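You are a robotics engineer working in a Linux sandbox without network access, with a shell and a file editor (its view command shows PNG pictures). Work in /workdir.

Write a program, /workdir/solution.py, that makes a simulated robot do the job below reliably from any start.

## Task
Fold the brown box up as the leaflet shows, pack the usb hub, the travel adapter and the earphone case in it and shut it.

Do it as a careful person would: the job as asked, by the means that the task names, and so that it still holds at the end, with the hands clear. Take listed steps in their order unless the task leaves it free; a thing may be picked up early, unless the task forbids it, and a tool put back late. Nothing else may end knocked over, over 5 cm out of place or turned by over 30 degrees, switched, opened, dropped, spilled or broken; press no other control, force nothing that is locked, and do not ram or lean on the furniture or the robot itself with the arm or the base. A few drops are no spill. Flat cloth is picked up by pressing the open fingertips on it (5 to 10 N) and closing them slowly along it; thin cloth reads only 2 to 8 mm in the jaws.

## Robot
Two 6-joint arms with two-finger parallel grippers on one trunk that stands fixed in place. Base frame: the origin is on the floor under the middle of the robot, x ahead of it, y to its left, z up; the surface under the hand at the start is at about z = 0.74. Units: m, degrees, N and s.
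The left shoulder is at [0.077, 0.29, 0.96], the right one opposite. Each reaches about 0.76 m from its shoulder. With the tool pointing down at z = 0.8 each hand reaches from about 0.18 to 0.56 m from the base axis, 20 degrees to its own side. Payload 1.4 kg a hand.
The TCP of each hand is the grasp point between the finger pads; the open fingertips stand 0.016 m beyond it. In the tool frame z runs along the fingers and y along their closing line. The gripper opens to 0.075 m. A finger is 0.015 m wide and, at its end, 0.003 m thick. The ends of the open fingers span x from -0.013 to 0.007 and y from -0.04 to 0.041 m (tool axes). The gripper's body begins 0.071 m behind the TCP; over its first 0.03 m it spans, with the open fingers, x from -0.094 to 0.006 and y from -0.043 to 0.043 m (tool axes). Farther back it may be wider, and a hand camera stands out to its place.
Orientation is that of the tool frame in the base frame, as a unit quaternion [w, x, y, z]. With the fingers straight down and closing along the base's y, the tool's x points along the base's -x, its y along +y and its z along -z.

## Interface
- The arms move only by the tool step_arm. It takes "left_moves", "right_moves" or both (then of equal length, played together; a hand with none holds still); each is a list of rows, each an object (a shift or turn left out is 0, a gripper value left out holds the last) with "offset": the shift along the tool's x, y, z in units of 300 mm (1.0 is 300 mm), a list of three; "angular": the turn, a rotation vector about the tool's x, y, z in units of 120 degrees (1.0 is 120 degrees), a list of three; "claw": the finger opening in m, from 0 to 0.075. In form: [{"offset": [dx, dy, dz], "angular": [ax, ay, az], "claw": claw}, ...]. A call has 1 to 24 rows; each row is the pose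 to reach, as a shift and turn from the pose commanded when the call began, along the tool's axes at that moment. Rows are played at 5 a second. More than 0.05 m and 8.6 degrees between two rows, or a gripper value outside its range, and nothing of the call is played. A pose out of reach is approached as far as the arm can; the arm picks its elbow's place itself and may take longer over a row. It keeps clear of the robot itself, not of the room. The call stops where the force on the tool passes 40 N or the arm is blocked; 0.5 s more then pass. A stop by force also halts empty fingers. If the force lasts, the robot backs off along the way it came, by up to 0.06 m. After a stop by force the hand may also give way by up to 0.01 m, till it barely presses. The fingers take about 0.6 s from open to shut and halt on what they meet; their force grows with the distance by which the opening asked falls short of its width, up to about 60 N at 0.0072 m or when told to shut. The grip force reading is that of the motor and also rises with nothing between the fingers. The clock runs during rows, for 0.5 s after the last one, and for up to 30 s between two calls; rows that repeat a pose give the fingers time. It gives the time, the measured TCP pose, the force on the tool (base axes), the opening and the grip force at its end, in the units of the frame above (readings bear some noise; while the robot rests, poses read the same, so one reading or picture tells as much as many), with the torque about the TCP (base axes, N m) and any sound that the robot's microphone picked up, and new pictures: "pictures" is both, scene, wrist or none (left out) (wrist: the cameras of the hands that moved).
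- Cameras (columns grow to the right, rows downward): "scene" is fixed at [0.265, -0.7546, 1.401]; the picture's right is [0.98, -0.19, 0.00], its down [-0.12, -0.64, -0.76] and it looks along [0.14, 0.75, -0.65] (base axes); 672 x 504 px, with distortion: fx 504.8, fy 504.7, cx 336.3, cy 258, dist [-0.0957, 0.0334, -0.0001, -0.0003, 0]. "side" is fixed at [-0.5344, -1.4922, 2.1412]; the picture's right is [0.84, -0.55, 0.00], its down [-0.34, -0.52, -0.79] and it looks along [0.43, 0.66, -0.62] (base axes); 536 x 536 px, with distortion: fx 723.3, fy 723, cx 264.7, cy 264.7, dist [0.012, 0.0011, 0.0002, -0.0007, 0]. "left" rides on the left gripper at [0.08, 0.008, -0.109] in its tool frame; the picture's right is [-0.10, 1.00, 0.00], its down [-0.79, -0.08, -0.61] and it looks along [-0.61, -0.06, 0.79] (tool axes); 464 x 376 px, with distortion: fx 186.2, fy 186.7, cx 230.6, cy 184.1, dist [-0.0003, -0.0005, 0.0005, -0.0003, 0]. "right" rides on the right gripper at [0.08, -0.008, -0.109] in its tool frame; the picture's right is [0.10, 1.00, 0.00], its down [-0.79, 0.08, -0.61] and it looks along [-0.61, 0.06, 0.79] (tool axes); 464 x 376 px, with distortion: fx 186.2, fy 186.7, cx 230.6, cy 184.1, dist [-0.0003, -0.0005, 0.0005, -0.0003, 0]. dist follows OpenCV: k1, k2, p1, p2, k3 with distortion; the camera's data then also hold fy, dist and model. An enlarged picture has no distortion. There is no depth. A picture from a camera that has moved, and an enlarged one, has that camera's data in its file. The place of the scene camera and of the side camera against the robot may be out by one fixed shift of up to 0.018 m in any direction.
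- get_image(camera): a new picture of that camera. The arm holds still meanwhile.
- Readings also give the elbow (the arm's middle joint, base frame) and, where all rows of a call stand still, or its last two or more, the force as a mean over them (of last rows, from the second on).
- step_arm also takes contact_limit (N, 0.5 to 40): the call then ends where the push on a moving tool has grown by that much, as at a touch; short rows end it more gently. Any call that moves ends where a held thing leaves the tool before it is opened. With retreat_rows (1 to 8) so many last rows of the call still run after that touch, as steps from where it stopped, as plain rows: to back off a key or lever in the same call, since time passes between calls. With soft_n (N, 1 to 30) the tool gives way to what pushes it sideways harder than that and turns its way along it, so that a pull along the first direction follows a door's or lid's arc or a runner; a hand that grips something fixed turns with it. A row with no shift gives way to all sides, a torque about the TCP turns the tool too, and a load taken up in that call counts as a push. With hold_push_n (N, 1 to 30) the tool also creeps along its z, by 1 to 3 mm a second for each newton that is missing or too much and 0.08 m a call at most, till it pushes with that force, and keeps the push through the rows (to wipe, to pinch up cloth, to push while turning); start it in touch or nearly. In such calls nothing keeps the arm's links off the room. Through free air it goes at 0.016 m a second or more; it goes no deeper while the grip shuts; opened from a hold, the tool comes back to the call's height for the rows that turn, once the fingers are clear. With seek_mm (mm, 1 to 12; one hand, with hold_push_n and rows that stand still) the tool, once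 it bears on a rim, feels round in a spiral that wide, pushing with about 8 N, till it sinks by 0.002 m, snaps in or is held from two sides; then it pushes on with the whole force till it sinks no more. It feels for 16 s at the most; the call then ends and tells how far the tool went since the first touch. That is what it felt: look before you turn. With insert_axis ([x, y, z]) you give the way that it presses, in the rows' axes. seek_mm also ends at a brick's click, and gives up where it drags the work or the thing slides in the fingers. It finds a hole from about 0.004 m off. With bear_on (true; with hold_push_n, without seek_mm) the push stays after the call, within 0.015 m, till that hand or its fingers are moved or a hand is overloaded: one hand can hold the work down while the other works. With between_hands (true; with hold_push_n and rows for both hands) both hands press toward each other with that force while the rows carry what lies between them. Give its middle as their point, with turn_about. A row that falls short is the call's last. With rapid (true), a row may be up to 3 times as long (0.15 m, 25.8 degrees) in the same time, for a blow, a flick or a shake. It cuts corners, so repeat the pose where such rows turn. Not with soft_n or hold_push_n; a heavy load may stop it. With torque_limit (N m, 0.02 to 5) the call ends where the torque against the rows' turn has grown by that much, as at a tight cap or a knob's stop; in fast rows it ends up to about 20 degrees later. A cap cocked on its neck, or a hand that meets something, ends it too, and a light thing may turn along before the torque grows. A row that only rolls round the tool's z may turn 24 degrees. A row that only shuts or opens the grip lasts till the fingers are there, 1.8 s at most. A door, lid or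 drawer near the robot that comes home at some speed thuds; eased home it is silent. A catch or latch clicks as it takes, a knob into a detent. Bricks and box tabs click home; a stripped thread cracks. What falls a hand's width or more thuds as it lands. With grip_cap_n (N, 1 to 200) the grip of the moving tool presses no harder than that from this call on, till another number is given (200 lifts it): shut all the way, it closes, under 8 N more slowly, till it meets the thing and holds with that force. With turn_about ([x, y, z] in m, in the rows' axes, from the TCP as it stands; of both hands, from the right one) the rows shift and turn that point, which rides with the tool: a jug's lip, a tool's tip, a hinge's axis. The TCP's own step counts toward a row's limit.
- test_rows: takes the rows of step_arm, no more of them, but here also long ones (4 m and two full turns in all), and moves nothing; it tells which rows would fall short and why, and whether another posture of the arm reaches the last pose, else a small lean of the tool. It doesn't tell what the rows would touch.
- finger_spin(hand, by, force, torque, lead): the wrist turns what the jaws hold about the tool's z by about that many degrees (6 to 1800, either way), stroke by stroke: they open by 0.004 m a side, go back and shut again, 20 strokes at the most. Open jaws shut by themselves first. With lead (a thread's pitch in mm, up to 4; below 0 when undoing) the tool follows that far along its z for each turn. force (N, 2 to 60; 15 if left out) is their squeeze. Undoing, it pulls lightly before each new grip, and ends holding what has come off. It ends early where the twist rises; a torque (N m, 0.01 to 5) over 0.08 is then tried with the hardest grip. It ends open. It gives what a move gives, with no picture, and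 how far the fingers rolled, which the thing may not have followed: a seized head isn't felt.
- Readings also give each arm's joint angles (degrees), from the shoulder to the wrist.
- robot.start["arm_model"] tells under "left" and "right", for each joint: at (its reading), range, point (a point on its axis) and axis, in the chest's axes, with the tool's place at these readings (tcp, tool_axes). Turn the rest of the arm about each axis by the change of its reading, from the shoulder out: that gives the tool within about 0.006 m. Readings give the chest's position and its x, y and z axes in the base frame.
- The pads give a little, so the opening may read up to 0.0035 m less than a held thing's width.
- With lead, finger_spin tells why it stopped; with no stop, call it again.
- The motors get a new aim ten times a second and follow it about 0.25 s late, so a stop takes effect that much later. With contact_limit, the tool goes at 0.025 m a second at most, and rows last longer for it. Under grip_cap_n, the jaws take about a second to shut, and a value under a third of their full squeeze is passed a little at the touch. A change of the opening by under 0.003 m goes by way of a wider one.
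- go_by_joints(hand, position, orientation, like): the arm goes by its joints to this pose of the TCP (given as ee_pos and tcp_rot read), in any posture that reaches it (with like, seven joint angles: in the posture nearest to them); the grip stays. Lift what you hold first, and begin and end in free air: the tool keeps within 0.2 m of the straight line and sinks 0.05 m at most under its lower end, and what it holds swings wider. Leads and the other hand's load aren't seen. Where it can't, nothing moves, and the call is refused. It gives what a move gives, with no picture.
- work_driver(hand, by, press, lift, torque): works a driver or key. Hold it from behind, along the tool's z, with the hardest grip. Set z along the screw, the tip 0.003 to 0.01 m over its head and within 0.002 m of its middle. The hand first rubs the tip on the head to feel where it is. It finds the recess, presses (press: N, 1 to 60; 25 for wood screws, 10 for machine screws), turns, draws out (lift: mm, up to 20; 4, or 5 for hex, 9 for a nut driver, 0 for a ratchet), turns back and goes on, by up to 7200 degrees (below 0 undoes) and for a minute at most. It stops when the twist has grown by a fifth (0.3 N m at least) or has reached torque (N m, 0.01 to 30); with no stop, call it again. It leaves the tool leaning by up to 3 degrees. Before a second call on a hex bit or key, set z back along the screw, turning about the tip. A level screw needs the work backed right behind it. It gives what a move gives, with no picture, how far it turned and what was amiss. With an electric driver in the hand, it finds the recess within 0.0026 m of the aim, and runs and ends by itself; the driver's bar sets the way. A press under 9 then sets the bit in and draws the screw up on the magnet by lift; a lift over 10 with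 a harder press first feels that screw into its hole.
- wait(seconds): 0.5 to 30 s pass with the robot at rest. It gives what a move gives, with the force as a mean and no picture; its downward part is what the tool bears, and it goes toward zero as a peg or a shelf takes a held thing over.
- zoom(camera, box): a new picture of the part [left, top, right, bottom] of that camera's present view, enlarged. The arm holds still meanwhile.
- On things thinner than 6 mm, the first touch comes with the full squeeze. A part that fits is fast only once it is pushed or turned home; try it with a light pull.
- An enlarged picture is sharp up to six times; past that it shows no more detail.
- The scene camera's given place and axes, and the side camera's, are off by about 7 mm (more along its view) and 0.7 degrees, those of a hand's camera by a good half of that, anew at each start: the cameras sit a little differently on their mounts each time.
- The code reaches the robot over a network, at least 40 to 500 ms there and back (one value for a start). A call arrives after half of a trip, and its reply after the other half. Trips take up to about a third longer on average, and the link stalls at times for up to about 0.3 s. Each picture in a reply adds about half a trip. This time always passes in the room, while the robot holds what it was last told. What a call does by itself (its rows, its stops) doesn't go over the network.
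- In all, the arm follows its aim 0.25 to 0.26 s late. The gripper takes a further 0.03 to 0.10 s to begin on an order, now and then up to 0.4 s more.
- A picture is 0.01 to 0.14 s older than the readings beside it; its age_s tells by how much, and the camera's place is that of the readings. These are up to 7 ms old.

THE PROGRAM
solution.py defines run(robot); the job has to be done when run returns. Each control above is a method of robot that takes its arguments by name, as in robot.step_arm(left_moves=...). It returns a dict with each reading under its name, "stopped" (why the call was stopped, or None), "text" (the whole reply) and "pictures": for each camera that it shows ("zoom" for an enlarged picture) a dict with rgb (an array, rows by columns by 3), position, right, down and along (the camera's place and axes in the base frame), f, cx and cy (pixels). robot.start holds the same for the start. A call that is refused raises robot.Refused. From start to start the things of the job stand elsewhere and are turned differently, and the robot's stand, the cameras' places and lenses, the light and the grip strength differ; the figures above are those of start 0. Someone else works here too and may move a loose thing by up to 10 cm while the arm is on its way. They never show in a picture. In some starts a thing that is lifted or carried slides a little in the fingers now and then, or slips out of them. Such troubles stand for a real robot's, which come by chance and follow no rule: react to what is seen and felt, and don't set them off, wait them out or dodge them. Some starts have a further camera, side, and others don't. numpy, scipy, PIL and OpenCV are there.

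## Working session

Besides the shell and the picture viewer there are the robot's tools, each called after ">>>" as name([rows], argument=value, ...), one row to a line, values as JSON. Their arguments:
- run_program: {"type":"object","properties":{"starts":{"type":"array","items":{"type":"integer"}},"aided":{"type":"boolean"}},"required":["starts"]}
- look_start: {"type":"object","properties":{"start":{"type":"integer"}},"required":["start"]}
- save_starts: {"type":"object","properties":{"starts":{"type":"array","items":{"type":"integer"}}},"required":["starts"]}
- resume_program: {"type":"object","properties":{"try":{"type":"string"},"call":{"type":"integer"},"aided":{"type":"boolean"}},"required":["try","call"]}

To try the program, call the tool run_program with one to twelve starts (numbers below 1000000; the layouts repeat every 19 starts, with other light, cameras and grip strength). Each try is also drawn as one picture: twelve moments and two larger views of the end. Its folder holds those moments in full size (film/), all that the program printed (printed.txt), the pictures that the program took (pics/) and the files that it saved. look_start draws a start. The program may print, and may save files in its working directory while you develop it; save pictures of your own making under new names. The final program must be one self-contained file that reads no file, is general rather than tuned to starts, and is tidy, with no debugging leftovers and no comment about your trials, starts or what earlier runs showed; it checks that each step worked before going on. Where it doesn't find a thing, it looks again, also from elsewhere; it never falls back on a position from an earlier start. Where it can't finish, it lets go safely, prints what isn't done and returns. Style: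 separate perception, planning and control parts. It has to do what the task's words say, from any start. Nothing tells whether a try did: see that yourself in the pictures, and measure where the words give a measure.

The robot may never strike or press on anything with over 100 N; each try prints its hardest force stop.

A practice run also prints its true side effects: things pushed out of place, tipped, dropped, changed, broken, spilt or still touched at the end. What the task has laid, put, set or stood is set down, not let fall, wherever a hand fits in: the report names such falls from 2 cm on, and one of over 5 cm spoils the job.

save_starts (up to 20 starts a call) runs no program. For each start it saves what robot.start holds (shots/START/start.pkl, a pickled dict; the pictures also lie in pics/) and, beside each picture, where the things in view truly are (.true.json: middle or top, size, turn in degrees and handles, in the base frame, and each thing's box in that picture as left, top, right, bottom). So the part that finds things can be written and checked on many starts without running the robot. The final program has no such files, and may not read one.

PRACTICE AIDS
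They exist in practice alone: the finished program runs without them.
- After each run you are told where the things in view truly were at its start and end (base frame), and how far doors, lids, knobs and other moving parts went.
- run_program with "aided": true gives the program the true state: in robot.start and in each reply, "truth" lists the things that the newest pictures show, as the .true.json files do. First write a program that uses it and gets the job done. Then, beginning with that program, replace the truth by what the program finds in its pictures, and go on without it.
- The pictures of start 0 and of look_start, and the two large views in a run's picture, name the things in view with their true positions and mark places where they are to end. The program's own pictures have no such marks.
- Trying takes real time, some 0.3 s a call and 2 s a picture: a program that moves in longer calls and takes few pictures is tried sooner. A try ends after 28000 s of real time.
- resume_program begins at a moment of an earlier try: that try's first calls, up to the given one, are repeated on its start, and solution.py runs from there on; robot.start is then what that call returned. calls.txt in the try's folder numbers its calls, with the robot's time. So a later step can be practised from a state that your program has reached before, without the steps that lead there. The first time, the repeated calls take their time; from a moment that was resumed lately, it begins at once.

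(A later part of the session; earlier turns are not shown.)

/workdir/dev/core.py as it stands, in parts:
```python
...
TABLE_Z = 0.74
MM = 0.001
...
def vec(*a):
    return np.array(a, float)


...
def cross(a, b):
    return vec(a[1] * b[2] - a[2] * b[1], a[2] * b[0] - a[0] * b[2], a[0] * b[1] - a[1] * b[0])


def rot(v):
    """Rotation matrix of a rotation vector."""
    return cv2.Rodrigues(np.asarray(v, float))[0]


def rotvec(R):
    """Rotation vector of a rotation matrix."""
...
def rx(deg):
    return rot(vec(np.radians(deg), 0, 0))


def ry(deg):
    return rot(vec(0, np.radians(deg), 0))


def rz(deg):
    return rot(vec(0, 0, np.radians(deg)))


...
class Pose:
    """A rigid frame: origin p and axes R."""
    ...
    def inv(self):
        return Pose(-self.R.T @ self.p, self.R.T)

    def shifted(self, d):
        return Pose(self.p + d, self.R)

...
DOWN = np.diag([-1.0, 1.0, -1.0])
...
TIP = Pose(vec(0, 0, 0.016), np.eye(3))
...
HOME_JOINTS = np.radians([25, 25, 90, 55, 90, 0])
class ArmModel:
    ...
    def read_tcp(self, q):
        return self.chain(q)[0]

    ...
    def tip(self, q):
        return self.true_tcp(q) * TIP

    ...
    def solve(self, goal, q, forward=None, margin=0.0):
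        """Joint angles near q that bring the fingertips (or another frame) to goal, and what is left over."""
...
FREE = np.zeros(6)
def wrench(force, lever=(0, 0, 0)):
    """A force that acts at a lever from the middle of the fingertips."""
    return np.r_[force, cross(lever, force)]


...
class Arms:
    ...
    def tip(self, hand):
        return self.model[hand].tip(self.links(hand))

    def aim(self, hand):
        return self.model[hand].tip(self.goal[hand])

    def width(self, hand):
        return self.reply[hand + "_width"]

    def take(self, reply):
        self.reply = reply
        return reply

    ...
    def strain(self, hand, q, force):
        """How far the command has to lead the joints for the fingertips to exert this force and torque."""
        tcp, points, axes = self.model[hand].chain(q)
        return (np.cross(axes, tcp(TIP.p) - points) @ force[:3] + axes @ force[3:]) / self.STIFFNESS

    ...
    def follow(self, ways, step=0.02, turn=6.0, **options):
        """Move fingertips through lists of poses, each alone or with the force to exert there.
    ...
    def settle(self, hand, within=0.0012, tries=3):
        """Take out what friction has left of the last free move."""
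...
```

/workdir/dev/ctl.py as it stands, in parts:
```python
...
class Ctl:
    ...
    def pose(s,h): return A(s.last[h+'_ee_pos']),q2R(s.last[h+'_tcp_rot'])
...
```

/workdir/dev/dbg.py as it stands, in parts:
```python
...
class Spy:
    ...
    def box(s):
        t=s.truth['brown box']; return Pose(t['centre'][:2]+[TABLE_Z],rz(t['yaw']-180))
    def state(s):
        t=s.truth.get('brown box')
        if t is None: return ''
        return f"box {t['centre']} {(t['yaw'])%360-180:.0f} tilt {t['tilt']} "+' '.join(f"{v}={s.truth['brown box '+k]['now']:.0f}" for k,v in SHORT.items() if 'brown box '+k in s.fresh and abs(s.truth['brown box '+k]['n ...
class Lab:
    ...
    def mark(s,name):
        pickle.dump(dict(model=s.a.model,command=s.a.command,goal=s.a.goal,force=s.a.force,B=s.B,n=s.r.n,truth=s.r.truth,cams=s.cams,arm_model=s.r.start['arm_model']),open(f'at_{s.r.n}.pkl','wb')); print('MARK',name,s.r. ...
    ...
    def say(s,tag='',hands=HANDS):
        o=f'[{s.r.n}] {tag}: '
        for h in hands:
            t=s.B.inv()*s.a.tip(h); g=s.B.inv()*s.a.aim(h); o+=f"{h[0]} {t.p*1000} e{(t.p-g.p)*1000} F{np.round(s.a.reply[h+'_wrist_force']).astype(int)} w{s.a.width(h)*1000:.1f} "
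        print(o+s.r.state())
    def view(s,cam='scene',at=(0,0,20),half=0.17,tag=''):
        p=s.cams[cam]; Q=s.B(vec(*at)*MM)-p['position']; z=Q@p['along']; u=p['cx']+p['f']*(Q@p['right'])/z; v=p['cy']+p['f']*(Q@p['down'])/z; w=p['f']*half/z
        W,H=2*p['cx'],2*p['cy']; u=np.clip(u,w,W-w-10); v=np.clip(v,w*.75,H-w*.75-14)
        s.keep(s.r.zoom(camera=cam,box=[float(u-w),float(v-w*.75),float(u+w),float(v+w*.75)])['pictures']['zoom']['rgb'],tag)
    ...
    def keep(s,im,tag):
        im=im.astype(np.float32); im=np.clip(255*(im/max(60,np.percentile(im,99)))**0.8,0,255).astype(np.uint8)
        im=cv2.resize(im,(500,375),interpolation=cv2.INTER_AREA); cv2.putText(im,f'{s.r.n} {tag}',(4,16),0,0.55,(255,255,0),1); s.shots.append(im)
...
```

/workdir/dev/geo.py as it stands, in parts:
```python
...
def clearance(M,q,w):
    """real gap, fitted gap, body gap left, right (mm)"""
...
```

```bash
cd /workdir/dev; cat > fold.py <<'E'
from dbg import *
UP=vec(0,0,1)
OTHER={'left':'right','right':'left'}
SIGN={'left':1,'right':-1}
STIFF=1.1   # N m a radian, for each metre of crease
def moment(width,angle):
    """N mm that a crease of this width (mm) takes when first folded to this angle"""
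    return STIFF*width*np.radians(np.interp(angle,[0,8,21,45,90,137,180],[0,8,15,27,46,60,70]))
class Crease:
    def __init__(s,point,out,length,width,normal=UP):
        s.H,s.u,s.n,s.L,s.W=vec(*point),vec(*out),vec(*normal),length,width; s.axis=cross(s.u,s.n)
    def turn(s,deg): return rot(s.axis*np.radians(deg))
    def along(s,deg): return s.turn(deg)@s.u
    def face(s,deg): return s.turn(deg)@s.n
class Folder:
    def __init__(s,L): s.L=L; s.a=L.a
    def P(s,p,R): return s.L.B*Pose(np.asarray(p,float)*MM,R)
    def N(s,f,at=(0,0,0)): return s.L.N(*f,at=at)
    def here(s,h):
        t=s.L.B.inv()*s.a.aim(h); return t.p/MM,t.R
    def locate(s,tag='',**k):
        s.L.view(tag=tag,**k); s.L.B=s.L.r.box(); s.L.say(tag,[])
    def rise(s,h,z=90,**k):
        p,R=s.here(h)
        if p[2]<z: s.a.follow({h:[s.P(p,R),s.P([p[0],p[1],z],R)]},step=0.025,**k)
    def park(s,h,claw=None):
        s.rise(h); s.a.follow({h:Pose(vec(.32,SIGN[h]*.27,.92),DOWN)},step=0.04,turn=7,claw={} if claw is None else {h:claw})
    def go(s,h,p,R,claw,above=90):
        s.rise(h,above)
        s.a.follow({h:[s.P([p[0],p[1],max(above,p[2])],R)]},step=0.04,turn=7,claw={h:claw},grip_cap_n=200)
        s.a.follow({h:[s.P(p,R)]},step=0.02)
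    def hold(s,h,x,y,R,claw=0,force=18,z=3):
        s.go(h,(x,y,z+9),R,claw)
        s.a.follow({h:[s.P((x,y,z),R),(s.P((x,y,z-1),R),s.N((0,0,-force)))]},step=0.005)
    def drag(s,h,goal,y=-30,down=8):
        a=s.a; R=DOWN
        s.hold(h,0,y,R,0.075,down)
        grip=s.L.B.inv()*a.tip(h); want=goal*grip; want=Pose(np.r_[want.p[:2],TABLE_Z+0.002],goal.R@R); aim=want
        for i in range(4):
            now=a.tip(h); miss=want.p-now.p; miss[2]=0; turn=rotvec(goal.R@grip.R@now.R.T)[2]
            print('drag',miss*1000,np.degrees(turn),a.reply[h+'_wrist_force'])
            if np.linalg.norm(miss)<0.003 and abs(turn)<0.025: break
            if i: aim=Pose(aim.p+miss,rz(np.degrees(turn))@aim.R)
            a.follow({h:[(aim,wrench(vec(0,0,-down)))]},step=0.008,turn=3)
        now=a.tip(h); a.follow({h:[(Pose(np.r_[now.p[:2],want.p[2]],want.R),wrench(vec(0,0,-down))),Pose(np.r_[now.p[:2],want.p[2]+.01],want.R)]},step=0.01)
        s.rise(h)
    def bite(s,h,c,R0,tops=(12,24),down=24):
        """One finger presses the card behind the crease; the other takes the edge and levers it up."""
        a=s.a; d=70-c.L; flat=-2.3
        def T(roll,w,z=2):
            return s.P(vec(*(c.H-d*c.u)[:2],z)+c.along(roll)*w/2,c.turn(roll)@R0)
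        def F(w,f,lift=0): return s.N(UP*(-f-lift),-c.u*w/2)+s.N(UP*lift,c.u*w/2)
        p=s.L.B.inv()*T(flat,75,14); s.go(h,p.p/MM,p.R,0.075); a.settle(h)
        a.follow({h:[T(flat,75,3),(T(flat,75),F(75,5)),(T(flat,75),F(64,down))]},step=0.004)
        for top in tops:
            a.follow({h:[(T(flat,70),F(64,down))]},claw={h:0.056},rest=3,grip_cap_n=15); w=a.width(h)*1000
            a.follow({h:[(T(top,w-top/6),F(w,down,1.5))]},step=0.008,turn=5); print('bite',w,a.width(h)*1000,a.reply[h+'_gripper_force'])
            a.follow({h:[(T(top,w),F(w,down)),(T(flat,75),F(70,down))]},step=0.008,turn=5,claw={h:0.075})
        a.follow({h:[T(flat,75),T(flat,75,20).shifted(s.L.B.R@c.u*0.006)]},step=0.008)
    def sweep(s,h,c,pose,start,top,holder=None,wait=0,extra=1.0,depth=11):
        """The shut fingers push a raised panel over."""
        a=s.a; r=c.L-8
        def way(t,push=True):
            edge=c.H+c.along(t)*c.L-c.face(t)*1.5+c.u*4.5-UP*depth; edge[2]=max(edge[2],2)
            onto=c.H+c.along(t)*r-c.face(t)*3.5
            k=np.clip((t-90)/20,0,1); p=edge*(1-k)+onto*k
            f=c.face(t)*(moment(c.W,t)/r+extra*k)-c.along(t)*np.interp(t,[30,80],[3.5,0])
            if holder is not None:
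                to=vec(*holder,0)-p; f=f+c.axis*(f@c.u)*(to@c.axis)/(to@c.u)
            return (s.P(p,pose(t)),s.N(f)) if push else s.P(p+c.u*6,pose(t))
        p=s.L.B.inv()*way(start,False); s.go(h,p.p/MM+c.u*6,p.R,0)
        a.follow({h:[way(start,False)]+[way(t) for t in np.linspace(start,top,int((top-start)/10)+1)]},step=0.008)
        if wait: a.take(s.L.r.wait(seconds=wait))
        s.L.view(tag='top',at=tuple(c.H)); s.L.say('top',[h])
        a.follow({h:[way(t,False) for t in np.linspace(top,top*.55,6)]},step=0.012); s.rise(h)
    def side(s,k):
        c=Crease((k*81.5,40,1.5),(k,0,0),50,167)
        s.bite('left',c,rz(-90)@DOWN); s.rise('left',60); s.locate('bitten')
        lean=lambda t: ry(np.interp(t,[20,90,135],[15,0,-5]) if k<0 else 0)@rx(-22)@rz(-90)@DOWN
        p=c.H+c.u*62+UP*40; s.go('left',p,lean(15),0)
        s.hold('right',-k*55,-20,rx(30)@rz(90+20*k)@DOWN)
        s.L.mark('held')
        s.sweep('left',c,lean,14,132,holder=(-k*55,-20),wait=15)
        s.park('right'); s.locate('side')
E
cat > exp.py <<'E'
from fold import *
import time
@guarded
def run(robot,keep):
    t0=time.time()
    L=Lab(robot,0); keep.append(L); a=L.a; F=Folder(L)
    F.park('left'); F.drag('right',Pose(vec(.375,.05,.74),rz(0))); F.park('right'); F.locate('dragged'); L.mark('dragged')
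    F.side(-1); L.mark('near')
    F.side(1); L.mark('far')
    print(time.time()-t0)
E
```

```text
(no output)
```

>>> run_program(starts=[0], aided=true)

```text
start 0: the program ran to its end; ended at 35 s after 19 calls; force stops 0; side effects: kit box is still touched; picture: runs/032_start0/film.png
truly, at the start (base frame, m): brown box middle [0.357, -0.037, 0.741], turned 174.0 degrees; usb hub middle [0.577, 0.141, 0.749], turned -31.0 degrees; brown box inside top [0.357, -0.039, 0.743], turned 174.0 degrees; travel adapter middle [0.551, -0.027, 0.754], turned 99.0 degrees; earphone case middle [0.551, -0.166, 0.752], turned 84.0 degrees; brown box right front ear middle [0.262, 0.085, 0.741], turned to -0.0 degrees (shut 90.0, open 0.0); brown box back wall middle [0.346, -0.149, 0.741], turned to -0.0 degrees (shut 90.0, open 0.0); brown box inner wall middle [0.374, 0.131, 0.741], turned to -0.0 degrees (shut 90.0, open 0.0); brown box wall top middle [0.371, 0.103, 0.741], turned to -0.0 degrees (shut 90.0, open 0.0); brown box right back ear middle [0.239, -0.138, 0.741], turned to 0.0 degrees (shut 90.0, open 0.0); brown box front wall middle [0.368, 0.074, 0.741], turned to -0.0 degrees (shut 90.0, open 0.0); brown box lid middle [0.335, -0.256, 0.741], turned to 0.0 degrees (shut 90.0, open 0.0); brown box right lid wing middle [0.238, -0.249, 0.741], turned to 0.0 degrees (shut 90.0, open 0.0); brown box right side middle [0.25, -0.027, 0.741], turned to -0.0 degrees (shut 90.0, open 0.0); brown box left back ear middle [0.452, -0.159, 0.741], turned to 0.0 degrees (shut 90.0, open 0.0); brown box left lid wing middle [0.431, -0.269, 0.741], turned to 0.0 degrees (shut 90.0, open 0.0)
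truly, at the end (base frame, m): brown box middle [0.367, 0.032, 0.741], turned 174.0 degrees; usb hub middle [0.577, 0.141, 0.749], turned -31.0 degrees; brown box inside top [0.367, 0.031, 0.743], turned 174.0 degrees; travel adapter middle [0.551, -0.027, 0.754], turned 99.0 degrees; earphone case middle [0.551, -0.166, 0.752], turned 84.0 degrees; brown box right side middle [0.261, 0.043, 0.742], turned to 0.1 degrees (shut 90.0, open 0.0); brown box right front ear middle [0.272, 0.155, 0.742], turned to 0.0 degrees (shut 90.0, open 0.0); brown box front wall middle [0.379, 0.144, 0.742], turned to 0.1 degrees (shut 90.0, open 0.0); brown box wall top middle [0.382, 0.173, 0.742], turned to -0.0 degrees (shut 90.0, open 0.0); brown box right back ear middle [0.25, -0.068, 0.742], turned to 0.1 degrees (shut 90.0, open 0.0); brown box inner wall middle [0.385, 0.201, 0.742], turned to -0.0 degrees (shut 90.0, open 0.0); brown box back wall middle [0.356, -0.079, 0.742], turned to 0.0 degrees (shut 90.0, open 0.0); brown box lid flap middle [0.335, -0.287, 0.742], turned to 0.0 degrees (shut 90.0, open 0.0); brown box left side middle [0.474, 0.022, 0.742], turned to 0.1 degrees (shut 90.0, open 0.0); brown box lid middle [0.345, -0.186, 0.742], turned to -0.0 degrees (shut 90.0, open 0.0); brown box left front ear middle [0.485, 0.133, 0.742], turned to 0.0 degrees (shut 90.0, open 0.0)
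truly, parts that move: brown box right front ear turns from 90 (shut) to 0 (open) degrees: -0 at the start, -0 to -0 on the way, 0 at the end; brown box back wall turns from 90 (shut) to 0 (open) degrees: -0 at the start, -0 to -0 on the way, 0 at the end; brown box inner wall turns from 90 (shut) to 0 (open) degrees: -0 at the start, -0 to -0 on the way, -0 at the end; brown box wall top turns from 90 (shut) to 0 (open) degrees: -0 at the start, -0 to -0 on the way, -0 at the end; brown box right back ear turns from 90 (shut) to 0 (open) degrees: 0 at the start, 0 to 0.1 on the way, 0.1 at the end; brown box front wall turns from 90 (shut) to 0 (open) degrees: -0 at the start, -0 to 0.2 on the way, 0.1 at the end; brown box lid turns from 90 (shut) to 0 (open) degrees: 0 at the start, 0 to 0 on the way, -0 at the end; brown box right lid wing turns from 90 (shut) to 0 (open) degrees: 0 at the start, 0 to 0 on the way, 0 at the end
drag [21.4 86.5  0. ] 6.000000000000005 [-0.2, -0.9, 10.0]
drag [ 8.3 14.8  0. ] 0.5305911057789295 [-1.3, -5.4, 8.9]
drag [3.2 2.6 0. ] -0.05105231787475169 [-1.9, -5.8, 8.0]
drag [2.6 1.1 0. ] -0.051786796406512306 [-3.5, -6.0, 9.6]
[13] dragged: box [0.367, 0.032, 0.741] -6 tilt 0 
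MARK dragged 13
  MSG 18 left hand out of reach, approached as far as the arm can: row 12 (row 12: the arm would meet the robot's body; short by 0.006 m and 1.0 degrees)
d.py", line 78, in side
    s.bite('left',c,rz(-90)@DOWN); s.rise('left',60); s.locate('bitten')
    ~~~~~~^^^^^^^^^^^^^^^^^^^^^^^
  File "/workdir/dev/fold.py", line 54, in bite
    a.follow({h:[T(flat,75,3),(T(flat,75),F(75,5)),(T(flat,75),F(64,down))]},step=0.004)
    ~~~~~~~~^^^^^^^^^^^^^^^^^^^^^^^^^^^^^^^^^^^^^^^^^^^^^^^^^^^^^^^^^^^^^^^^^^^^^^^^^^^^
  File "/workdir/dev/core.py", line 305, in follow
    self.play({h: p[1:] for h, p in paths.items()}, forces, **options)
    ~~~~~~~~~^^^^^^^^^^^^^^^^^^^^^^^^^^^^^^^^^^^^^^^^^^^^^^^^^^^^^^^^^
  File "/workdir/dev/core.py", line 281, in play
    raise Trouble(reply["stopped"] or "a pose is out of reach")
core.Trouble: a pose is out of reach
```

View /workdir/pics/last.png

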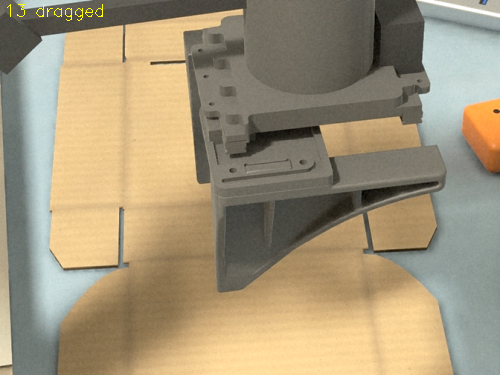

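```bash
cd /workdir/dev; cat > exp.py <<'E'
from fold import *
from geo import clearance,BODY
@guarded
def run(robot,keep):
    L=Lab(robot,0); keep.append(L); a=L.a; F=Folder(L); print(BODY)
    F.park('left',0.075); F.park('right',0.075)
    def ok(h,pose,f):
        m=a.model[h]; q,e=m.solve(pose,HOME_JOINTS,m.read_tcp,margin=.05)
        q=q+a.strain(h,q,f)
        s=m.read_tcp(a.command[h]).inv()*m.read_tcp(q)
        r=robot.test_rows(**{h+'_moves':[{'offset':(s.p/.3).tolist(),'angular':(np.degrees(rotvec(s.R))/120).tolist()}]})
        Q=dict(a.command); Q[h]=q
        return 'body' not in r['text'] and 'short' not in r['text'].replace('falls short',''),clearance(a.model,Q,{'left':.075,'right':.075})[2+(h=='right')],r['text']
    print(ok('left',Pose(vec(.35,.1,.756),rz(-90)@DOWN),FREE))
    for h,y,R,f,w in (('left',.1,rz(-90)@DOWN,0,.075),('left',.1,rz(-90)@DOWN,24,.075),('left',.2,rz(-90)@DOWN,24,.075),('right',-.18,rz(90)@DOWN,24,.075),('right',-.18,rz(90)@DOWN,14,.075),('left',.1,rx(-22)@rz(-90)@DOWN,0,0),('left',.1,ry(15)@rx(-22)@rz(-90)@DOWN,0,0),('left',.17,rx(-12)@rz(65)@DOWN,0,0)):
        a.grip(h,w); lo,hi=.16,.34
        for i in range(6):
            x=(lo+hi)/2; good,gap,t=ok(h,Pose(vec(x,y,.74),R)*TIP.inv(),wrench(vec(0,0,-f),vec(.032,0,0)))
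            if good: hi=x;g=gap
            else: lo=x
        print(h,y,f,w,'least x %.3f'%hi,'fit gap %.0f'%g)
E
```

```text
(no output)
```

>>> run_program(starts=[0], aided=true)

```text
start 0: the program ran to its end; ended at 24 s after 61 calls; force stops 0; side effects: none; picture: runs/033_start0/film.png
truly, at the start (base frame, m): brown box middle [0.357, -0.037, 0.741], turned 174.0 degrees; usb hub middle [0.577, 0.141, 0.749], turned -31.0 degrees; brown box inside top [0.357, -0.039, 0.743], turned 174.0 degrees; travel adapter middle [0.551, -0.027, 0.754], turned 99.0 degrees; earphone case middle [0.551, -0.166, 0.752], turned 84.0 degrees; brown box right front ear middle [0.262, 0.085, 0.741], turned to -0.0 degrees (shut 90.0, open 0.0); brown box back wall middle [0.346, -0.149, 0.741], turned to -0.0 degrees (shut 90.0, open 0.0); brown box inner wall middle [0.374, 0.131, 0.741], turned to -0.0 degrees (shut 90.0, open 0.0); brown box wall top middle [0.371, 0.103, 0.741], turned to -0.0 degrees (shut 90.0, open 0.0); brown box right back ear middle [0.239, -0.138, 0.741], turned to 0.0 degrees (shut 90.0, open 0.0); brown box front wall middle [0.368, 0.074, 0.741], turned to -0.0 degrees (shut 90.0, open 0.0); brown box lid middle [0.335, -0.256, 0.741], turned to 0.0 degrees (shut 90.0, open 0.0); brown box right lid wing middle [0.238, -0.249, 0.741], turned to 0.0 degrees (shut 90.0, open 0.0); brown box right side middle [0.25, -0.027, 0.741], turned to -0.0 degrees (shut 90.0, open 0.0); brown box left back ear middle [0.452, -0.159, 0.741], turned to 0.0 degrees (shut 90.0, open 0.0); brown box left lid wing middle [0.431, -0.269, 0.741], turned to 0.0 degrees (shut 90.0, open 0.0)
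truly, at the end (base frame, m): brown box middle [0.357, -0.037, 0.741], turned 174.0 degrees; usb hub middle [0.577, 0.141, 0.749], turned -31.0 degrees; brown box inside top [0.357, -0.039, 0.743], turned 174.0 degrees; travel adapter middle [0.551, -0.027, 0.754], turned 99.0 degrees; earphone case middle [0.551, -0.166, 0.752], turned 84.0 degrees; brown box lid middle [0.335, -0.256, 0.741], turned to 0.0 degrees (shut 90.0, open 0.0); brown box right lid wing middle [0.238, -0.249, 0.741], turned to 0.0 degrees (shut 90.0, open 0.0); brown box lid flap middle [0.325, -0.357, 0.741], turned to 0.0 degrees (shut 90.0, open 0.0); brown box left lid wing middle [0.431, -0.269, 0.741], turned to 0.0 degrees (shut 90.0, open 0.0); brown box back wall middle [0.346, -0.149, 0.741], turned to -0.0 degrees (shut 90.0, open 0.0); brown box inner wall middle [0.374, 0.131, 0.741], turned to -0.0 degrees (shut 90.0, open 0.0); brown box right back ear middle [0.239, -0.138, 0.741], turned to 0.0 degrees (shut 90.0, open 0.0); brown box wall top middle [0.371, 0.103, 0.741], turned to -0.0 degrees (shut 90.0, open 0.0); brown box left back ear middle [0.452, -0.159, 0.741], turned to 0.0 degrees (shut 90.0, open 0.0); brown box right front ear middle [0.262, 0.085, 0.741], turned to -0.0 degrees (shut 90.0, open 0.0); brown box front wall middle [0.368, 0.074, 0.741], turned to -0.0 degrees (shut 90.0, open 0.0)
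truly, parts that move: brown box right front ear turns from 90 (shut) to 0 (open) degrees: -0 at the start, -0 to -0 on the way, -0 at the end; brown box back wall turns from 90 (shut) to 0 (open) degrees: -0 at the start, -0 to -0 on the way, -0 at the end; brown box inner wall turns from 90 (shut) to 0 (open) degrees: -0 at the start, -0 to -0 on the way, -0 at the end; brown box wall top turns from 90 (shut) to 0 (open) degrees: -0 at the start, -0 to -0 on the way, -0 at the end; brown box right back ear turns from 90 (shut) to 0 (open) degrees: 0 at the start, 0 to 0 on the way, 0 at the end; brown box front wall turns from 90 (shut) to 0 (open) degrees: -0 at the start, -0 to -0 on the way, -0 at the end; brown box lid turns from 90 (shut) to 0 (open) degrees: 0 at the start, 0 to 0 on the way, 0 at the end; brown box right lid wing turns from 90 (shut) to 0 (open) degrees: 0 at the start, 0 to 0 on the way, 0 at the end
[184.8 827.5 862.4]
(True, np.float64(90.87924559204383), 'every row is in reach')
left 0.1 0 0.075 least x 0.228 fit gap 12
left 0.1 24 0.075 least x 0.253 fit gap 16
left 0.2 24 0.075 least x 0.256 fit gap 19
right -0.18 24 0.075 least x 0.256 fit gap 9
right -0.18 14 0.075 least x 0.242 fit gap 5
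left 0.1 0 0 least x 0.205 fit gap -0
left 0.1 0 0 least x 0.180 fit gap -1
left 0.17 0 0 least x 0.202 fit gap 5
```

```bash
cd /workdir/dev; python3 - <<'E'
s=open('fold.py').read()
i=s.index("    def drag("); j=s.index("    def bite(")
s=s[:i]+'''    def drag(s,goal,spots,down=9):
        """Fingertips pressed on the card at these spots take it along to the goal."""
        a=s.a; B=s.L.B
        for h,(x,y) in spots.items(): s.go(h,(x,y,12),B.R.T@DOWN,0)
        a.follow({h:[s.P((x,y,3),B.R.T@DOWN),(s.P((x,y,2),B.R.T@DOWN),wrench(-down*UP))] for h,(x,y) in spots.items()},step=0.005)
        want={h:a.tip(h).p+goal(vec(x,y,0)*MM)-B(vec(x,y,0)*MM) for h,(x,y) in spots.items()}
        def pose(p): return Pose(np.r_[p[:2],TABLE_Z+0.002],DOWN)
        way={}
        for h in spots:
            p=a.tip(h).p; d=want[h]-p; f=wrench(0.55*down*d/max(0.01,np.linalg.norm(d))-down*UP)
            way[h]=[(pose(p),f),(pose(want[h]),f),(pose(want[h]),wrench(-down*UP))]
        a.follow(way,step=0.012)
        print('drag',*[(want[h]-a.tip(h).p)*1000 for h in spots])
        a.follow({h:[pose(a.tip(h).p),pose(a.tip(h).p).shifted(0.06*UP)] for h in spots},step=0.02)
'''+s[j:]
s=s.replace("Pose(vec(.32,SIGN[h]*.27,.92),DOWN)","Pose(vec(.28,SIGN[h]*.27,.95),DOWN)")
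open('fold.py','w').write(s)
E
cat > exp.py <<'E'
from fold import *
import time
@guarded
def run(robot,keep):
    t0=time.time()
    L=Lab(robot,0); keep.append(L); a=L.a; F=Folder(L)
    F.drag(Pose(vec(.355,.05,.74),rz(0)),{'left':(0,110),'right':(0,-200)}); F.locate('dragged'); F.park('right'); L.mark('dragged')
    F.side(1); L.mark('far')
    F.drag(Pose(vec(.395,.05,.74),rz(0)),{'left':(0,110),'right':(0,-200)}); F.locate('dragged'); F.park('right'); L.mark('dragged')
    F.side(-1); L.mark('near')
    print(time.time()-t0)
E
```

```text
(no output)
```

>>> run_program(starts=[0], aided=true)

```text
start 0: the program ran to its end; ended at 213 s after 89 calls; force stops 0; side effects: none; picture: runs/034_start0/film.png
truly, at the start (base frame, m): brown box middle [0.357, -0.037, 0.741], turned 174.0 degrees; usb hub middle [0.577, 0.141, 0.749], turned -31.0 degrees; brown box inside top [0.357, -0.039, 0.743], turned 174.0 degrees; travel adapter middle [0.551, -0.027, 0.754], turned 99.0 degrees; earphone case middle [0.551, -0.166, 0.752], turned 84.0 degrees; brown box right front ear middle [0.262, 0.085, 0.741], turned to -0.0 degrees (shut 90.0, open 0.0); brown box back wall middle [0.346, -0.149, 0.741], turned to -0.0 degrees (shut 90.0, open 0.0); brown box inner wall middle [0.374, 0.131, 0.741], turned to -0.0 degrees (shut 90.0, open 0.0); brown box wall top middle [0.371, 0.103, 0.741], turned to -0.0 degrees (shut 90.0, open 0.0); brown box right back ear middle [0.239, -0.138, 0.741], turned to 0.0 degrees (shut 90.0, open 0.0); brown box front wall middle [0.368, 0.074, 0.741], turned to -0.0 degrees (shut 90.0, open 0.0); brown box lid middle [0.335, -0.256, 0.741], turned to 0.0 degrees (shut 90.0, open 0.0); brown box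 right lid wing middle [0.238, -0.249, 0.741], turned to 0.0 degrees (shut 90.0, open 0.0); brown box right side middle [0.25, -0.027, 0.741], turned to -0.0 degrees (shut 90.0, open 0.0); brown box left back ear middle [0.452, -0.159, 0.741], turned to 0.0 degrees (shut 90.0, open 0.0); brown box left lid wing middle [0.431, -0.269, 0.741], turned to 0.0 degrees (shut 90.0, open 0.0)
truly, at the end (base frame, m): brown box middle [0.393, 0.048, 0.741], turned -180.0 degrees; usb hub middle [0.577, 0.141, 0.749], turned -31.0 degrees; brown box inside top [0.393, 0.046, 0.743], turned -180.0 degrees; travel adapter middle [0.551, -0.027, 0.754], turned 99.0 degrees; earphone case middle [0.551, -0.166, 0.752], turned 84.0 degrees; brown box right side middle [0.285, 0.047, 0.741], turned to 0.0 degrees (shut 90.0, open 0.0); brown box right front ear middle [0.285, 0.16, 0.742], turned to 0.1 degrees (shut 90.0, open 0.0); brown box front wall middle [0.392, 0.16, 0.742], turned to 0.0 degrees (shut 90.0, open 0.0); brown box wall top middle [0.392, 0.189, 0.742], turned to 0.4 degrees (shut 90.0, open 0.0); brown box right back ear middle [0.286, -0.064, 0.742], turned to 0.3 degrees (shut 90.0, open 0.0); brown box inner wall middle [0.392, 0.218, 0.742], turned to -0.0 degrees (shut 90.0, open 0.0); brown box left side middle [0.479, 0.048, 0.767], turned to 79.9 degrees (shut 90.0, open 0.0); brown box back wall middle [0.393, -0.064, 0.742], turned to 0.1 degrees (shut 90.0, open 0.0); brown box left front ear middle [0.479, 0.161, 0.767], turned to -1.2 degrees (shut 90.0, open 0.0); brown box right lid wing middle [0.297, -0.175, 0.742], turned to 0.3 degrees (shut 90.0, open 0.0); brown box lid flap middle [0.394, -0.274, 0.742], turned to 0.4 degrees (shut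 90.0, open 0.0)
truly, parts that move: brown box right front ear turns from 90 (shut) to 0 (open) degrees: -0 at the start, -0 to 0.1 on the way, 0.1 at the end; brown box back wall turns from 90 (shut) to 0 (open) degrees: -0 at the start, -0.1 to 0.1 on the way, 0.1 at the end; brown box inner wall turns from 90 (shut) to 0 (open) degrees: -0 at the start, -0 to -0 on the way, -0 at the end; brown box wall top turns from 90 (shut) to 0 (open) degrees: -0 at the start, -0 to 0.4 on the way, 0.4 at the end; brown box right back ear turns from 90 (shut) to 0 (open) degrees: 0 at the start, 0 to 0.3 on the way, 0.3 at the end; brown box front wall turns from 90 (shut) to 0 (open) degrees: -0 at the start, -0 to 0.3 on the way, 0 at the end; brown box lid turns from 90 (shut) to 0 (open) degrees: 0 at the start, -0.1 to 0.1 on the way, -0.1 at the end; brown box right lid wing turns from 90 (shut) to 0 (open) degrees: 0 at the start, 0 to 0.3 on the way, 0.3 at the end
drag [ 2.6 -2.1 -0.6] [ -4.5 -10.3  -0.4]
[10] dragged: box [0.353, 0.042, 0.742] 0 tilt 0 
MARK dragged 12
bite 70.1 67.8 10.9
bite 68.9 54.800000000000004 0.1
[27] bitten: box [0.35, 0.041, 0.741] 1 tilt 0 Ls=16
MARK held 33
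[40] top: l [52.1 36.1 32.7] e[-3.9 -3.9 -2.4] F[5 0 2] w0.0 box [0.349, 0.041, 0.741] 1 tilt 0 Ls=135 Lfe=-2 Lbe=-2
[45] side: box [0.349, 0.041, 0.741] 1 tilt 0 Ls=80 Lfe=-1 Lbe=-1
MARK far 45
drag [-3.7  2.6 -0.5] [-16.   -6.3  -0.5]
[54] dragged: box [0.395, 0.048, 0.742] 0 tilt 0 Ls=80 Lfe=-1 Lbe=-1
MARK dragged 56
bite 66.10000000000001 56.099999999999994 0.0
bite 65.9 55.4 0.1
[71] bitten: box [0.393, 0.048, 0.741] 0 tilt 0 Ls=80 Lfe=-1 Lbe=-1
MARK held 77
[84] top: l [-22.3  25.5  44.7] e[ 33.7 -14.5   9.6] F[-1  1  1] w0.0 box [0.393, 0.048, 0.741] 0 tilt 0 Ls=80 Lfe=-1 Lbe=-1
[89] side: box [0.393, 0.048, 0.741] 0 tilt 0 Ls=80 Lfe=-1
MARK near 89
203.48596215248108
```

View /workdir/pics/last.png

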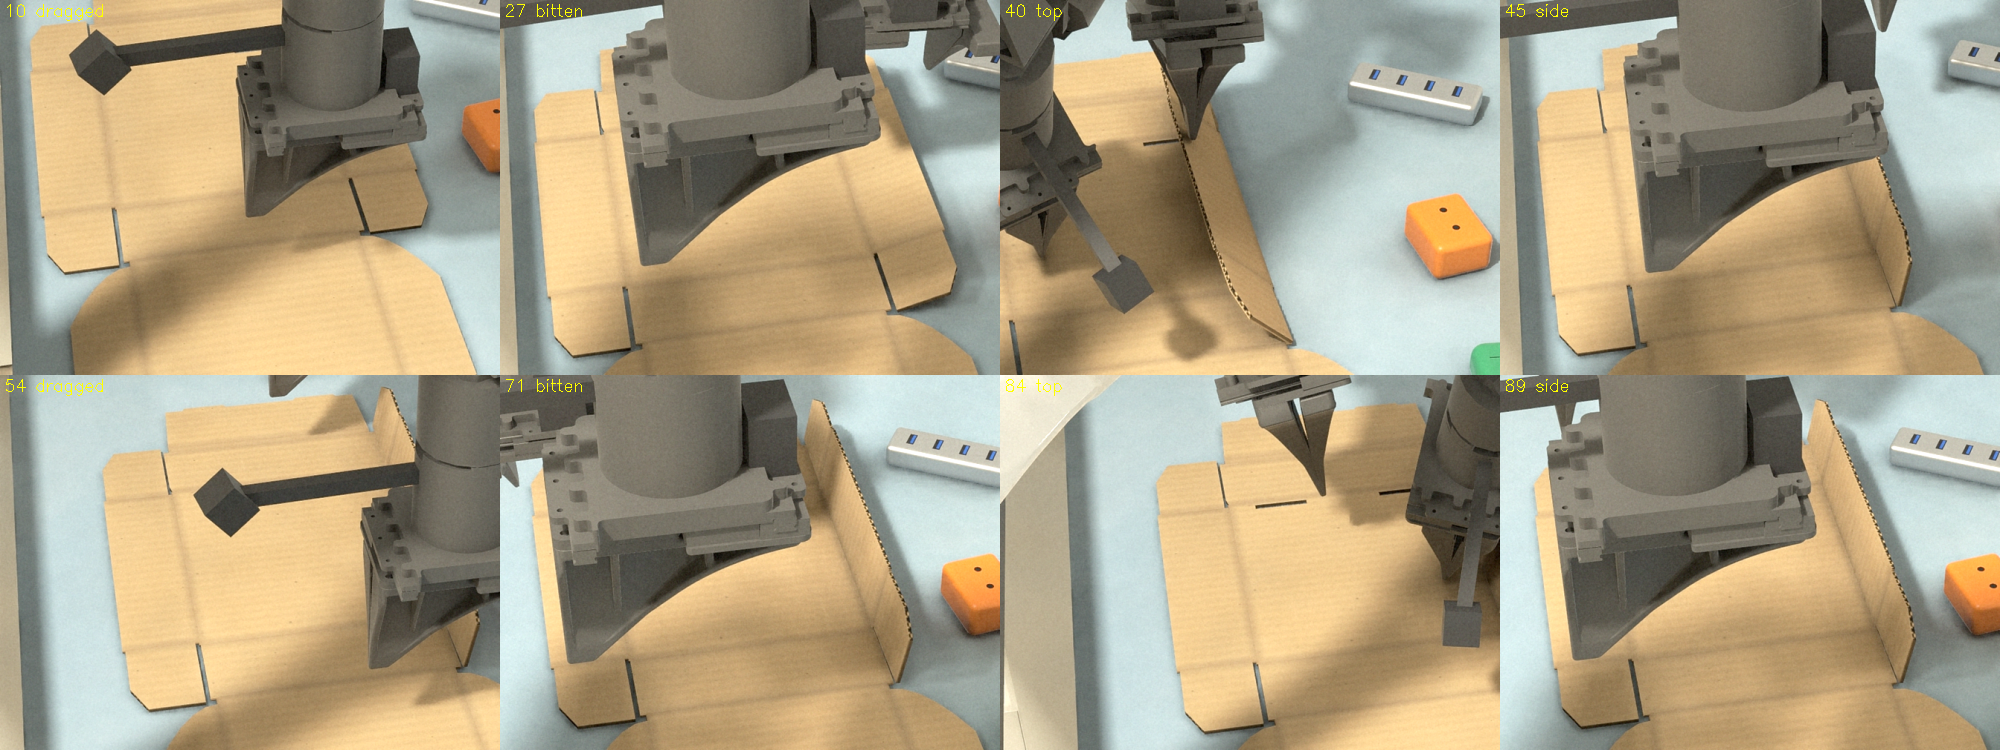

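```bash
cd /workdir/dev; python3 - <<'E'
s=open('fold.py').read()
s=s.replace('''        a.follow({h:[T(flat,75,3),(T(flat,75),F(75,5)),(T(flat,75),F(64,down))]},step=0.004)
''','''        dbg('above')
        a.follow({h:[T(flat,75,3),(T(flat,75),F(75,5)),(T(flat,75),F(64,down))]},step=0.004); dbg('down')
''')
s=s.replace("grip_cap_n=15); w=a.width(h)*1000","grip_cap_n=15); w=a.width(h)*1000; dbg('grip')")
s=s.replace('''        def F(w,f,lift=0)''','''        def dbg(tag):
            if not s.verbose: return
            s.L.hz(h,(140,120,320,255),tag); t=s.L.B.inv()*a.tip(h); w=a.width(h)
            print(tag,'w %.1f'%(w*1000),'g',a.reply[h+'_gripper_force'],t(vec(0,w/2,0))*1000,t(vec(0,-w/2,0))*1000,a.reply[h+'_wrist_force'],s.L.r.state())
        def F(w,f,lift=0)''')
s=s.replace("class Folder:\n","class Folder:\n    verbose=False\n")
open('fold.py','w').write(s)
E
cat > exp.py <<'E'
from fold import *
@guarded
def run(robot,keep):
    L=Lab(robot,resume='/workdir/runs/034_start0/at_56.pkl'); keep.append(L); a=L.a; F=Folder(L); F.verbose=True
    k=-1;c=Crease((k*81.5,40,1.5),(k,0,0),50,167)
    F.bite('left',c,rz(-90)@DOWN,tops=(12,))
E
```

```text
(no output)
```

>>> resume_program(try="034_start0", call=56, aided=true)

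```text
start 0: the program ran to its end; ended at 155 s after 14 calls; force stops 0; side effects: none; picture: runs/035_start0/film.png
truly, at the start (base frame, m): brown box middle [0.357, -0.037, 0.741], turned 174.0 degrees; usb hub middle [0.577, 0.141, 0.749], turned -31.0 degrees; brown box inside top [0.357, -0.039, 0.743], turned 174.0 degrees; travel adapter middle [0.551, -0.027, 0.754], turned 99.0 degrees; earphone case middle [0.551, -0.166, 0.752], turned 84.0 degrees; brown box right front ear middle [0.262, 0.085, 0.741], turned to -0.0 degrees (shut 90.0, open 0.0); brown box back wall middle [0.346, -0.149, 0.741], turned to -0.0 degrees (shut 90.0, open 0.0); brown box inner wall middle [0.374, 0.131, 0.741], turned to -0.0 degrees (shut 90.0, open 0.0); brown box wall top middle [0.371, 0.103, 0.741], turned to -0.0 degrees (shut 90.0, open 0.0); brown box right back ear middle [0.239, -0.138, 0.741], turned to 0.0 degrees (shut 90.0, open 0.0); brown box front wall middle [0.368, 0.074, 0.741], turned to -0.0 degrees (shut 90.0, open 0.0); brown box lid middle [0.335, -0.256, 0.741], turned to 0.0 degrees (shut 90.0, open 0.0); brown box right lid wing middle [0.238, -0.249, 0.741], turned to 0.0 degrees (shut 90.0, open 0.0); brown box right side middle [0.25, -0.027, 0.741], turned to -0.0 degrees (shut 90.0, open 0.0); brown box left back ear middle [0.452, -0.159, 0.741], turned to 0.0 degrees (shut 90.0, open 0.0); brown box left lid wing middle [0.431, -0.269, 0.741], turned to 0.0 degrees (shut 90.0, open 0.0)
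truly, at the end (base frame, m): brown box middle [0.394, 0.048, 0.741], turned -180.0 degrees; usb hub middle [0.577, 0.141, 0.749], turned -31.0 degrees; brown box inside top [0.394, 0.046, 0.743], turned -180.0 degrees; travel adapter middle [0.551, -0.027, 0.754], turned 99.0 degrees; earphone case middle [0.551, -0.166, 0.752], turned 84.0 degrees; brown box right side middle [0.287, 0.048, 0.742], turned to 0.1 degrees (shut 90.0, open 0.0); brown box right front ear middle [0.286, 0.16, 0.742], turned to 0.1 degrees (shut 90.0, open 0.0); brown box front wall middle [0.393, 0.16, 0.742], turned to 0.1 degrees (shut 90.0, open 0.0); brown box wall top middle [0.393, 0.189, 0.742], turned to 0.4 degrees (shut 90.0, open 0.0); brown box right back ear middle [0.287, -0.064, 0.742], turned to 0.3 degrees (shut 90.0, open 0.0); brown box inner wall middle [0.393, 0.218, 0.742], turned to -0.0 degrees (shut 90.0, open 0.0); brown box back wall middle [0.394, -0.064, 0.742], turned to 0.0 degrees (shut 90.0, open 0.0); brown box left side middle [0.48, 0.048, 0.767], turned to 80.0 degrees (shut 90.0, open 0.0); brown box left front ear middle [0.48, 0.161, 0.767], turned to -1.2 degrees (shut 90.0, open 0.0); brown box left back ear middle [0.481, -0.063, 0.766], turned to -1.2 degrees (shut 90.0, open 0.0); brown box right lid wing middle [0.298, -0.175, 0.742], turned to 0.3 degrees (shut 90.0, open 0.0)
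truly, parts that move: brown box right front ear turns from 90 (shut) to 0 (open) degrees: -0 at the start, -0 to 0.1 on the way, 0.1 at the end; brown box back wall turns from 90 (shut) to 0 (open) degrees: -0 at the start, -0.1 to 0.1 on the way, 0 at the end; brown box inner wall turns from 90 (shut) to 0 (open) degrees: -0 at the start, -0 to -0 on the way, -0 at the end; brown box wall top turns from 90 (shut) to 0 (open) degrees: -0 at the start, -0 to 0.4 on the way, 0.4 at the end; brown box right back ear turns from 90 (shut) to 0 (open) degrees: 0 at the start, 0 to 0.3 on the way, 0.3 at the end; brown box front wall turns from 90 (shut) to 0 (open) degrees: -0 at the start, -0 to 0.3 on the way, 0.1 at the end; brown box lid turns from 90 (shut) to 0 (open) degrees: 0 at the start, -0.1 to 0.1 on the way, 0 at the end; brown box right lid wing turns from 90 (shut) to 0 (open) degrees: 0 at the start, 0 to 0.3 on the way, 0.3 at the end
above w 75.0 g 0.0 [-63.6  41.5  12.4] [-138.5   41.9    9.5] [0.6, -0.3, 1.3] box [0.395, 0.048, 0.742] 0 tilt 0 Ls=80 Lfe=-1 Lbe=-1
down w 75.0 g 0.1 [-67.4  46.3  -2.5] [-142.4   46.    -4.2] [-1.5, -1.1, 27.9] box [0.395, 0.048, 0.741] 0 tilt 0 Ls=80 Lfe=-1 Lbe=-1
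grip w 66.6 g 16.6 [-65.7  43.6  -0.7] [-132.3   43.5   -2.6] [-1.7, -0.6, 23.7] box [0.395, 0.048, 0.741] 0 tilt 0 Ls=80 Lfe=-1 Lbe=-1
bite 66.60000000000001 56.099999999999994 0.2
```

View /workdir/pics/last.png

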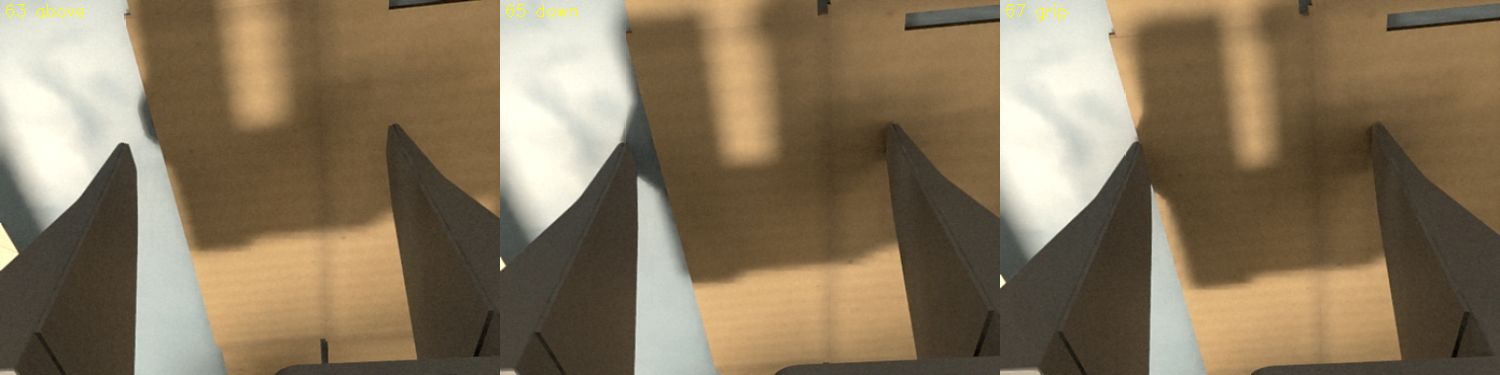

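```bash
cd /workdir/dev; python3 - <<'E'
s=open('fold.py').read()
s=s.replace("(T(flat,75),F(75,5)),(T(flat,75),F(64,down))]","(T(flat,75),F(0,5)),(T(flat,75),F(36,down))]")
s=s.replace("(T(flat,70),F(64,down))","(T(flat,70),F(36,down))")
s=s.replace("(T(flat,75),F(70,down))","(T(flat,75),F(36,down))")
s=s.replace("print('bite',w,a.width(h)*1000,a.reply[h+'_gripper_force'])","print('bite %.1f %.1f'%(w,a.width(h)*1000),a.reply[h+'_gripper_force']); dbg('top')")
s=s.replace("a.follow({h:[(T(top,w-top/6),F(w,down,1.5))]}","a.follow({h:[(T(flat,w),F(w,down)),(T(top,w-top/6),F(w,down,1.5))]}")
open('fold.py','w').write(s)
E
cat > exp.py <<'E'
from fold import *
@guarded
def run(robot,keep):
    L=Lab(robot,resume='/workdir/runs/034_start0/at_56.pkl'); keep.append(L); a=L.a; F=Folder(L); F.verbose=True
    k=-1;c=Crease((k*81.5,40,1.5),(k,0,0),50,167)
    F.bite('left',c,rz(-90)@DOWN)
    F.rise('left'); F.locate(); L.mark('bitten')
E
```

```text
(no output)
```

>>> resume_program(try="034_start0", call=56, aided=true)

```text
start 0: the program ran to its end; ended at 162 s after 21 calls; force stops 0; side effects: none; picture: runs/036_start0/film.png
truly, at the start (base frame, m): brown box middle [0.357, -0.037, 0.741], turned 174.0 degrees; usb hub middle [0.577, 0.141, 0.749], turned -31.0 degrees; brown box inside top [0.357, -0.039, 0.743], turned 174.0 degrees; travel adapter middle [0.551, -0.027, 0.754], turned 99.0 degrees; earphone case middle [0.551, -0.166, 0.752], turned 84.0 degrees; brown box right front ear middle [0.262, 0.085, 0.741], turned to -0.0 degrees (shut 90.0, open 0.0); brown box back wall middle [0.346, -0.149, 0.741], turned to -0.0 degrees (shut 90.0, open 0.0); brown box inner wall middle [0.374, 0.131, 0.741], turned to -0.0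 degrees (shut 90.0, open 0.0); brown box wall top middle [0.371, 0.103, 0.741], turned to -0.0 degrees (shut 90.0, open 0.0); brown box right back ear middle [0.239, -0.138, 0.741], turned to 0.0 degrees (shut 90.0, open 0.0); brown box front wall middle [0.368, 0.074, 0.741], turned to -0.0 degrees (shut 90.0, open 0.0); brown box lid middle [0.335, -0.256, 0.741], turned to 0.0 degrees (shut 90.0, open 0.0); brown box right lid wing middle [0.238, -0.249, 0.741], turned to 0.0 degrees (shut 90.0, open 0.0); brown box right side middle [0.25, -0.027, 0.741], turned to -0.0 degrees (shut 90.0, open 0.0); brown box left back ear middle [0.452, -0.159, 0.741], turned to 0.0 degrees (shut 90.0, open 0.0); brown box left lid wing middle [0.431, -0.269, 0.741], turned to 0.0 degrees (shut 90.0, open 0.0)
truly, at the end (base frame, m): brown box middle [0.394, 0.048, 0.741], turned -180.0 degrees; usb hub middle [0.577, 0.141, 0.749], turned -31.0 degrees; brown box inside top [0.394, 0.046, 0.743], turned -180.0 degrees; travel adapter middle [0.551, -0.027, 0.754], turned 99.0 degrees; earphone case middle [0.551, -0.166, 0.752], turned 84.0 degrees; brown box right side middle [0.288, 0.048, 0.747], turned to 11.9 degrees (shut 90.0, open 0.0); brown box right front ear middle [0.288, 0.16, 0.747], turned to 0.1 degrees (shut 90.0, open 0.0); brown box front wall middle [0.394, 0.16, 0.742], turned to 0.6 degrees (shut 90.0, open 0.0); brown box right back ear middle [0.288, -0.064, 0.747], turned to 0.4 degrees (shut 90.0, open 0.0); brown box wall top middle [0.394, 0.189, 0.742], turned to 0.4 degrees (shut 90.0, open 0.0); brown box inner wall middle [0.394, 0.217, 0.743], turned to -0.0 degrees (shut 90.0, open 0.0); brown box left side middle [0.48, 0.048, 0.767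], turned to 79.9 degrees (shut 90.0, open 0.0); brown box back wall middle [0.395, -0.065, 0.742], turned to 0.0 degrees (shut 90.0, open 0.0); brown box left front ear middle [0.481, 0.16, 0.767], turned to -1.2 degrees (shut 90.0, open 0.0); brown box right lid wing middle [0.298, -0.175, 0.742], turned to 0.2 degrees (shut 90.0, open 0.0); brown box left back ear middle [0.481, -0.064, 0.766], turned to -1.2 degrees (shut 90.0, open 0.0)
truly, parts that move: brown box right front ear turns from 90 (shut) to 0 (open) degrees: -0 at the start, -0 to 0.1 on the way, 0.1 at the end; brown box back wall turns from 90 (shut) to 0 (open) degrees: -0 at the start, -0 to 0.1 on the way, 0 at the end; brown box inner wall turns from 90 (shut) to 0 (open) degrees: -0 at the start, -0 to -0 on the way, -0 at the end; brown box wall top turns from 90 (shut) to 0 (open) degrees: -0 at the start, -0 to 0.4 on the way, 0.4 at the end; brown box right back ear turns from 90 (shut) to 0 (open) degrees: 0 at the start, 0 to 0.4 on the way, 0.4 at the end; brown box front wall turns from 90 (shut) to 0 (open) degrees: -0 at the start, -0 to 0.6 on the way, 0.6 at the end; brown box lid turns from 90 (shut) to 0 (open) degrees: 0 at the start, 0 to 0 on the way, 0 at the end; brown box right lid wing turns from 90 (shut) to 0 (open) degrees: 0 at the start, 0 to 0.2 on the way, 0.2 at the end
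above w 75.0 g 0.1 [-61.3  40.   13.9] [-136.2   39.9   10.7] [-1.6, 1.4, -0.2] box [0.395, 0.048, 0.742] 0 tilt 0 Ls=80 Lfe=-1 Lbe=-1
down w 75.0 g 0.0 [-66.6  44.   -2.3] [-141.5   44.3   -4.1] [-1.8, -0.7, 27.2] box [0.395, 0.048, 0.741] 0 tilt 0 Ls=80 Lfe=-1 Lbe=-1
grip w 67.2 g 9.4 [-65.6  41.9  -0.7] [-132.8   42.    -2.4] [-3.7, -0.2, 23.1] box [0.395, 0.048, 0.741] 0 tilt 0 Ls=80 Lfe=-1 Lbe=-1
bite 67.2 56.7 0.0
top w 56.7 g 0.0 [-66.   41.    0.1] [-121.3   41.    12.6] [0.1, 0.4, 23.2] box [0.394, 0.048, 0.741] 0 tilt 0 Ls=80 Lfe=-1 Lbe=-1
grip w 66.8 g 15.4 [-67.7  42.4  -0.7] [-134.5   42.7   -2.2] [-3.8, -1.1, 23.4] box [0.393, 0.048, 0.741] 0 tilt 0 Rs=1 Ls=80 Lfe=-1 Lbe=-1
bite 66.8 58.6 0.1
top w 58.6 g 0.1 [-68.9  40.7   0.1] [-121.6   40.8   25.5] [-1.4, 0.2, 24.0] box [0.394, 0.048, 0.741] 0 tilt 0 Rs=12 Ls=80 Lfe=-1 Lbe=-1 fw=1
[77] : box [0.394, 0.048, 0.741] 0 tilt 0 Rs=12 Ls=80 Lfe=-1 Lbe=-1 fw=1
MARK bitten 77
```

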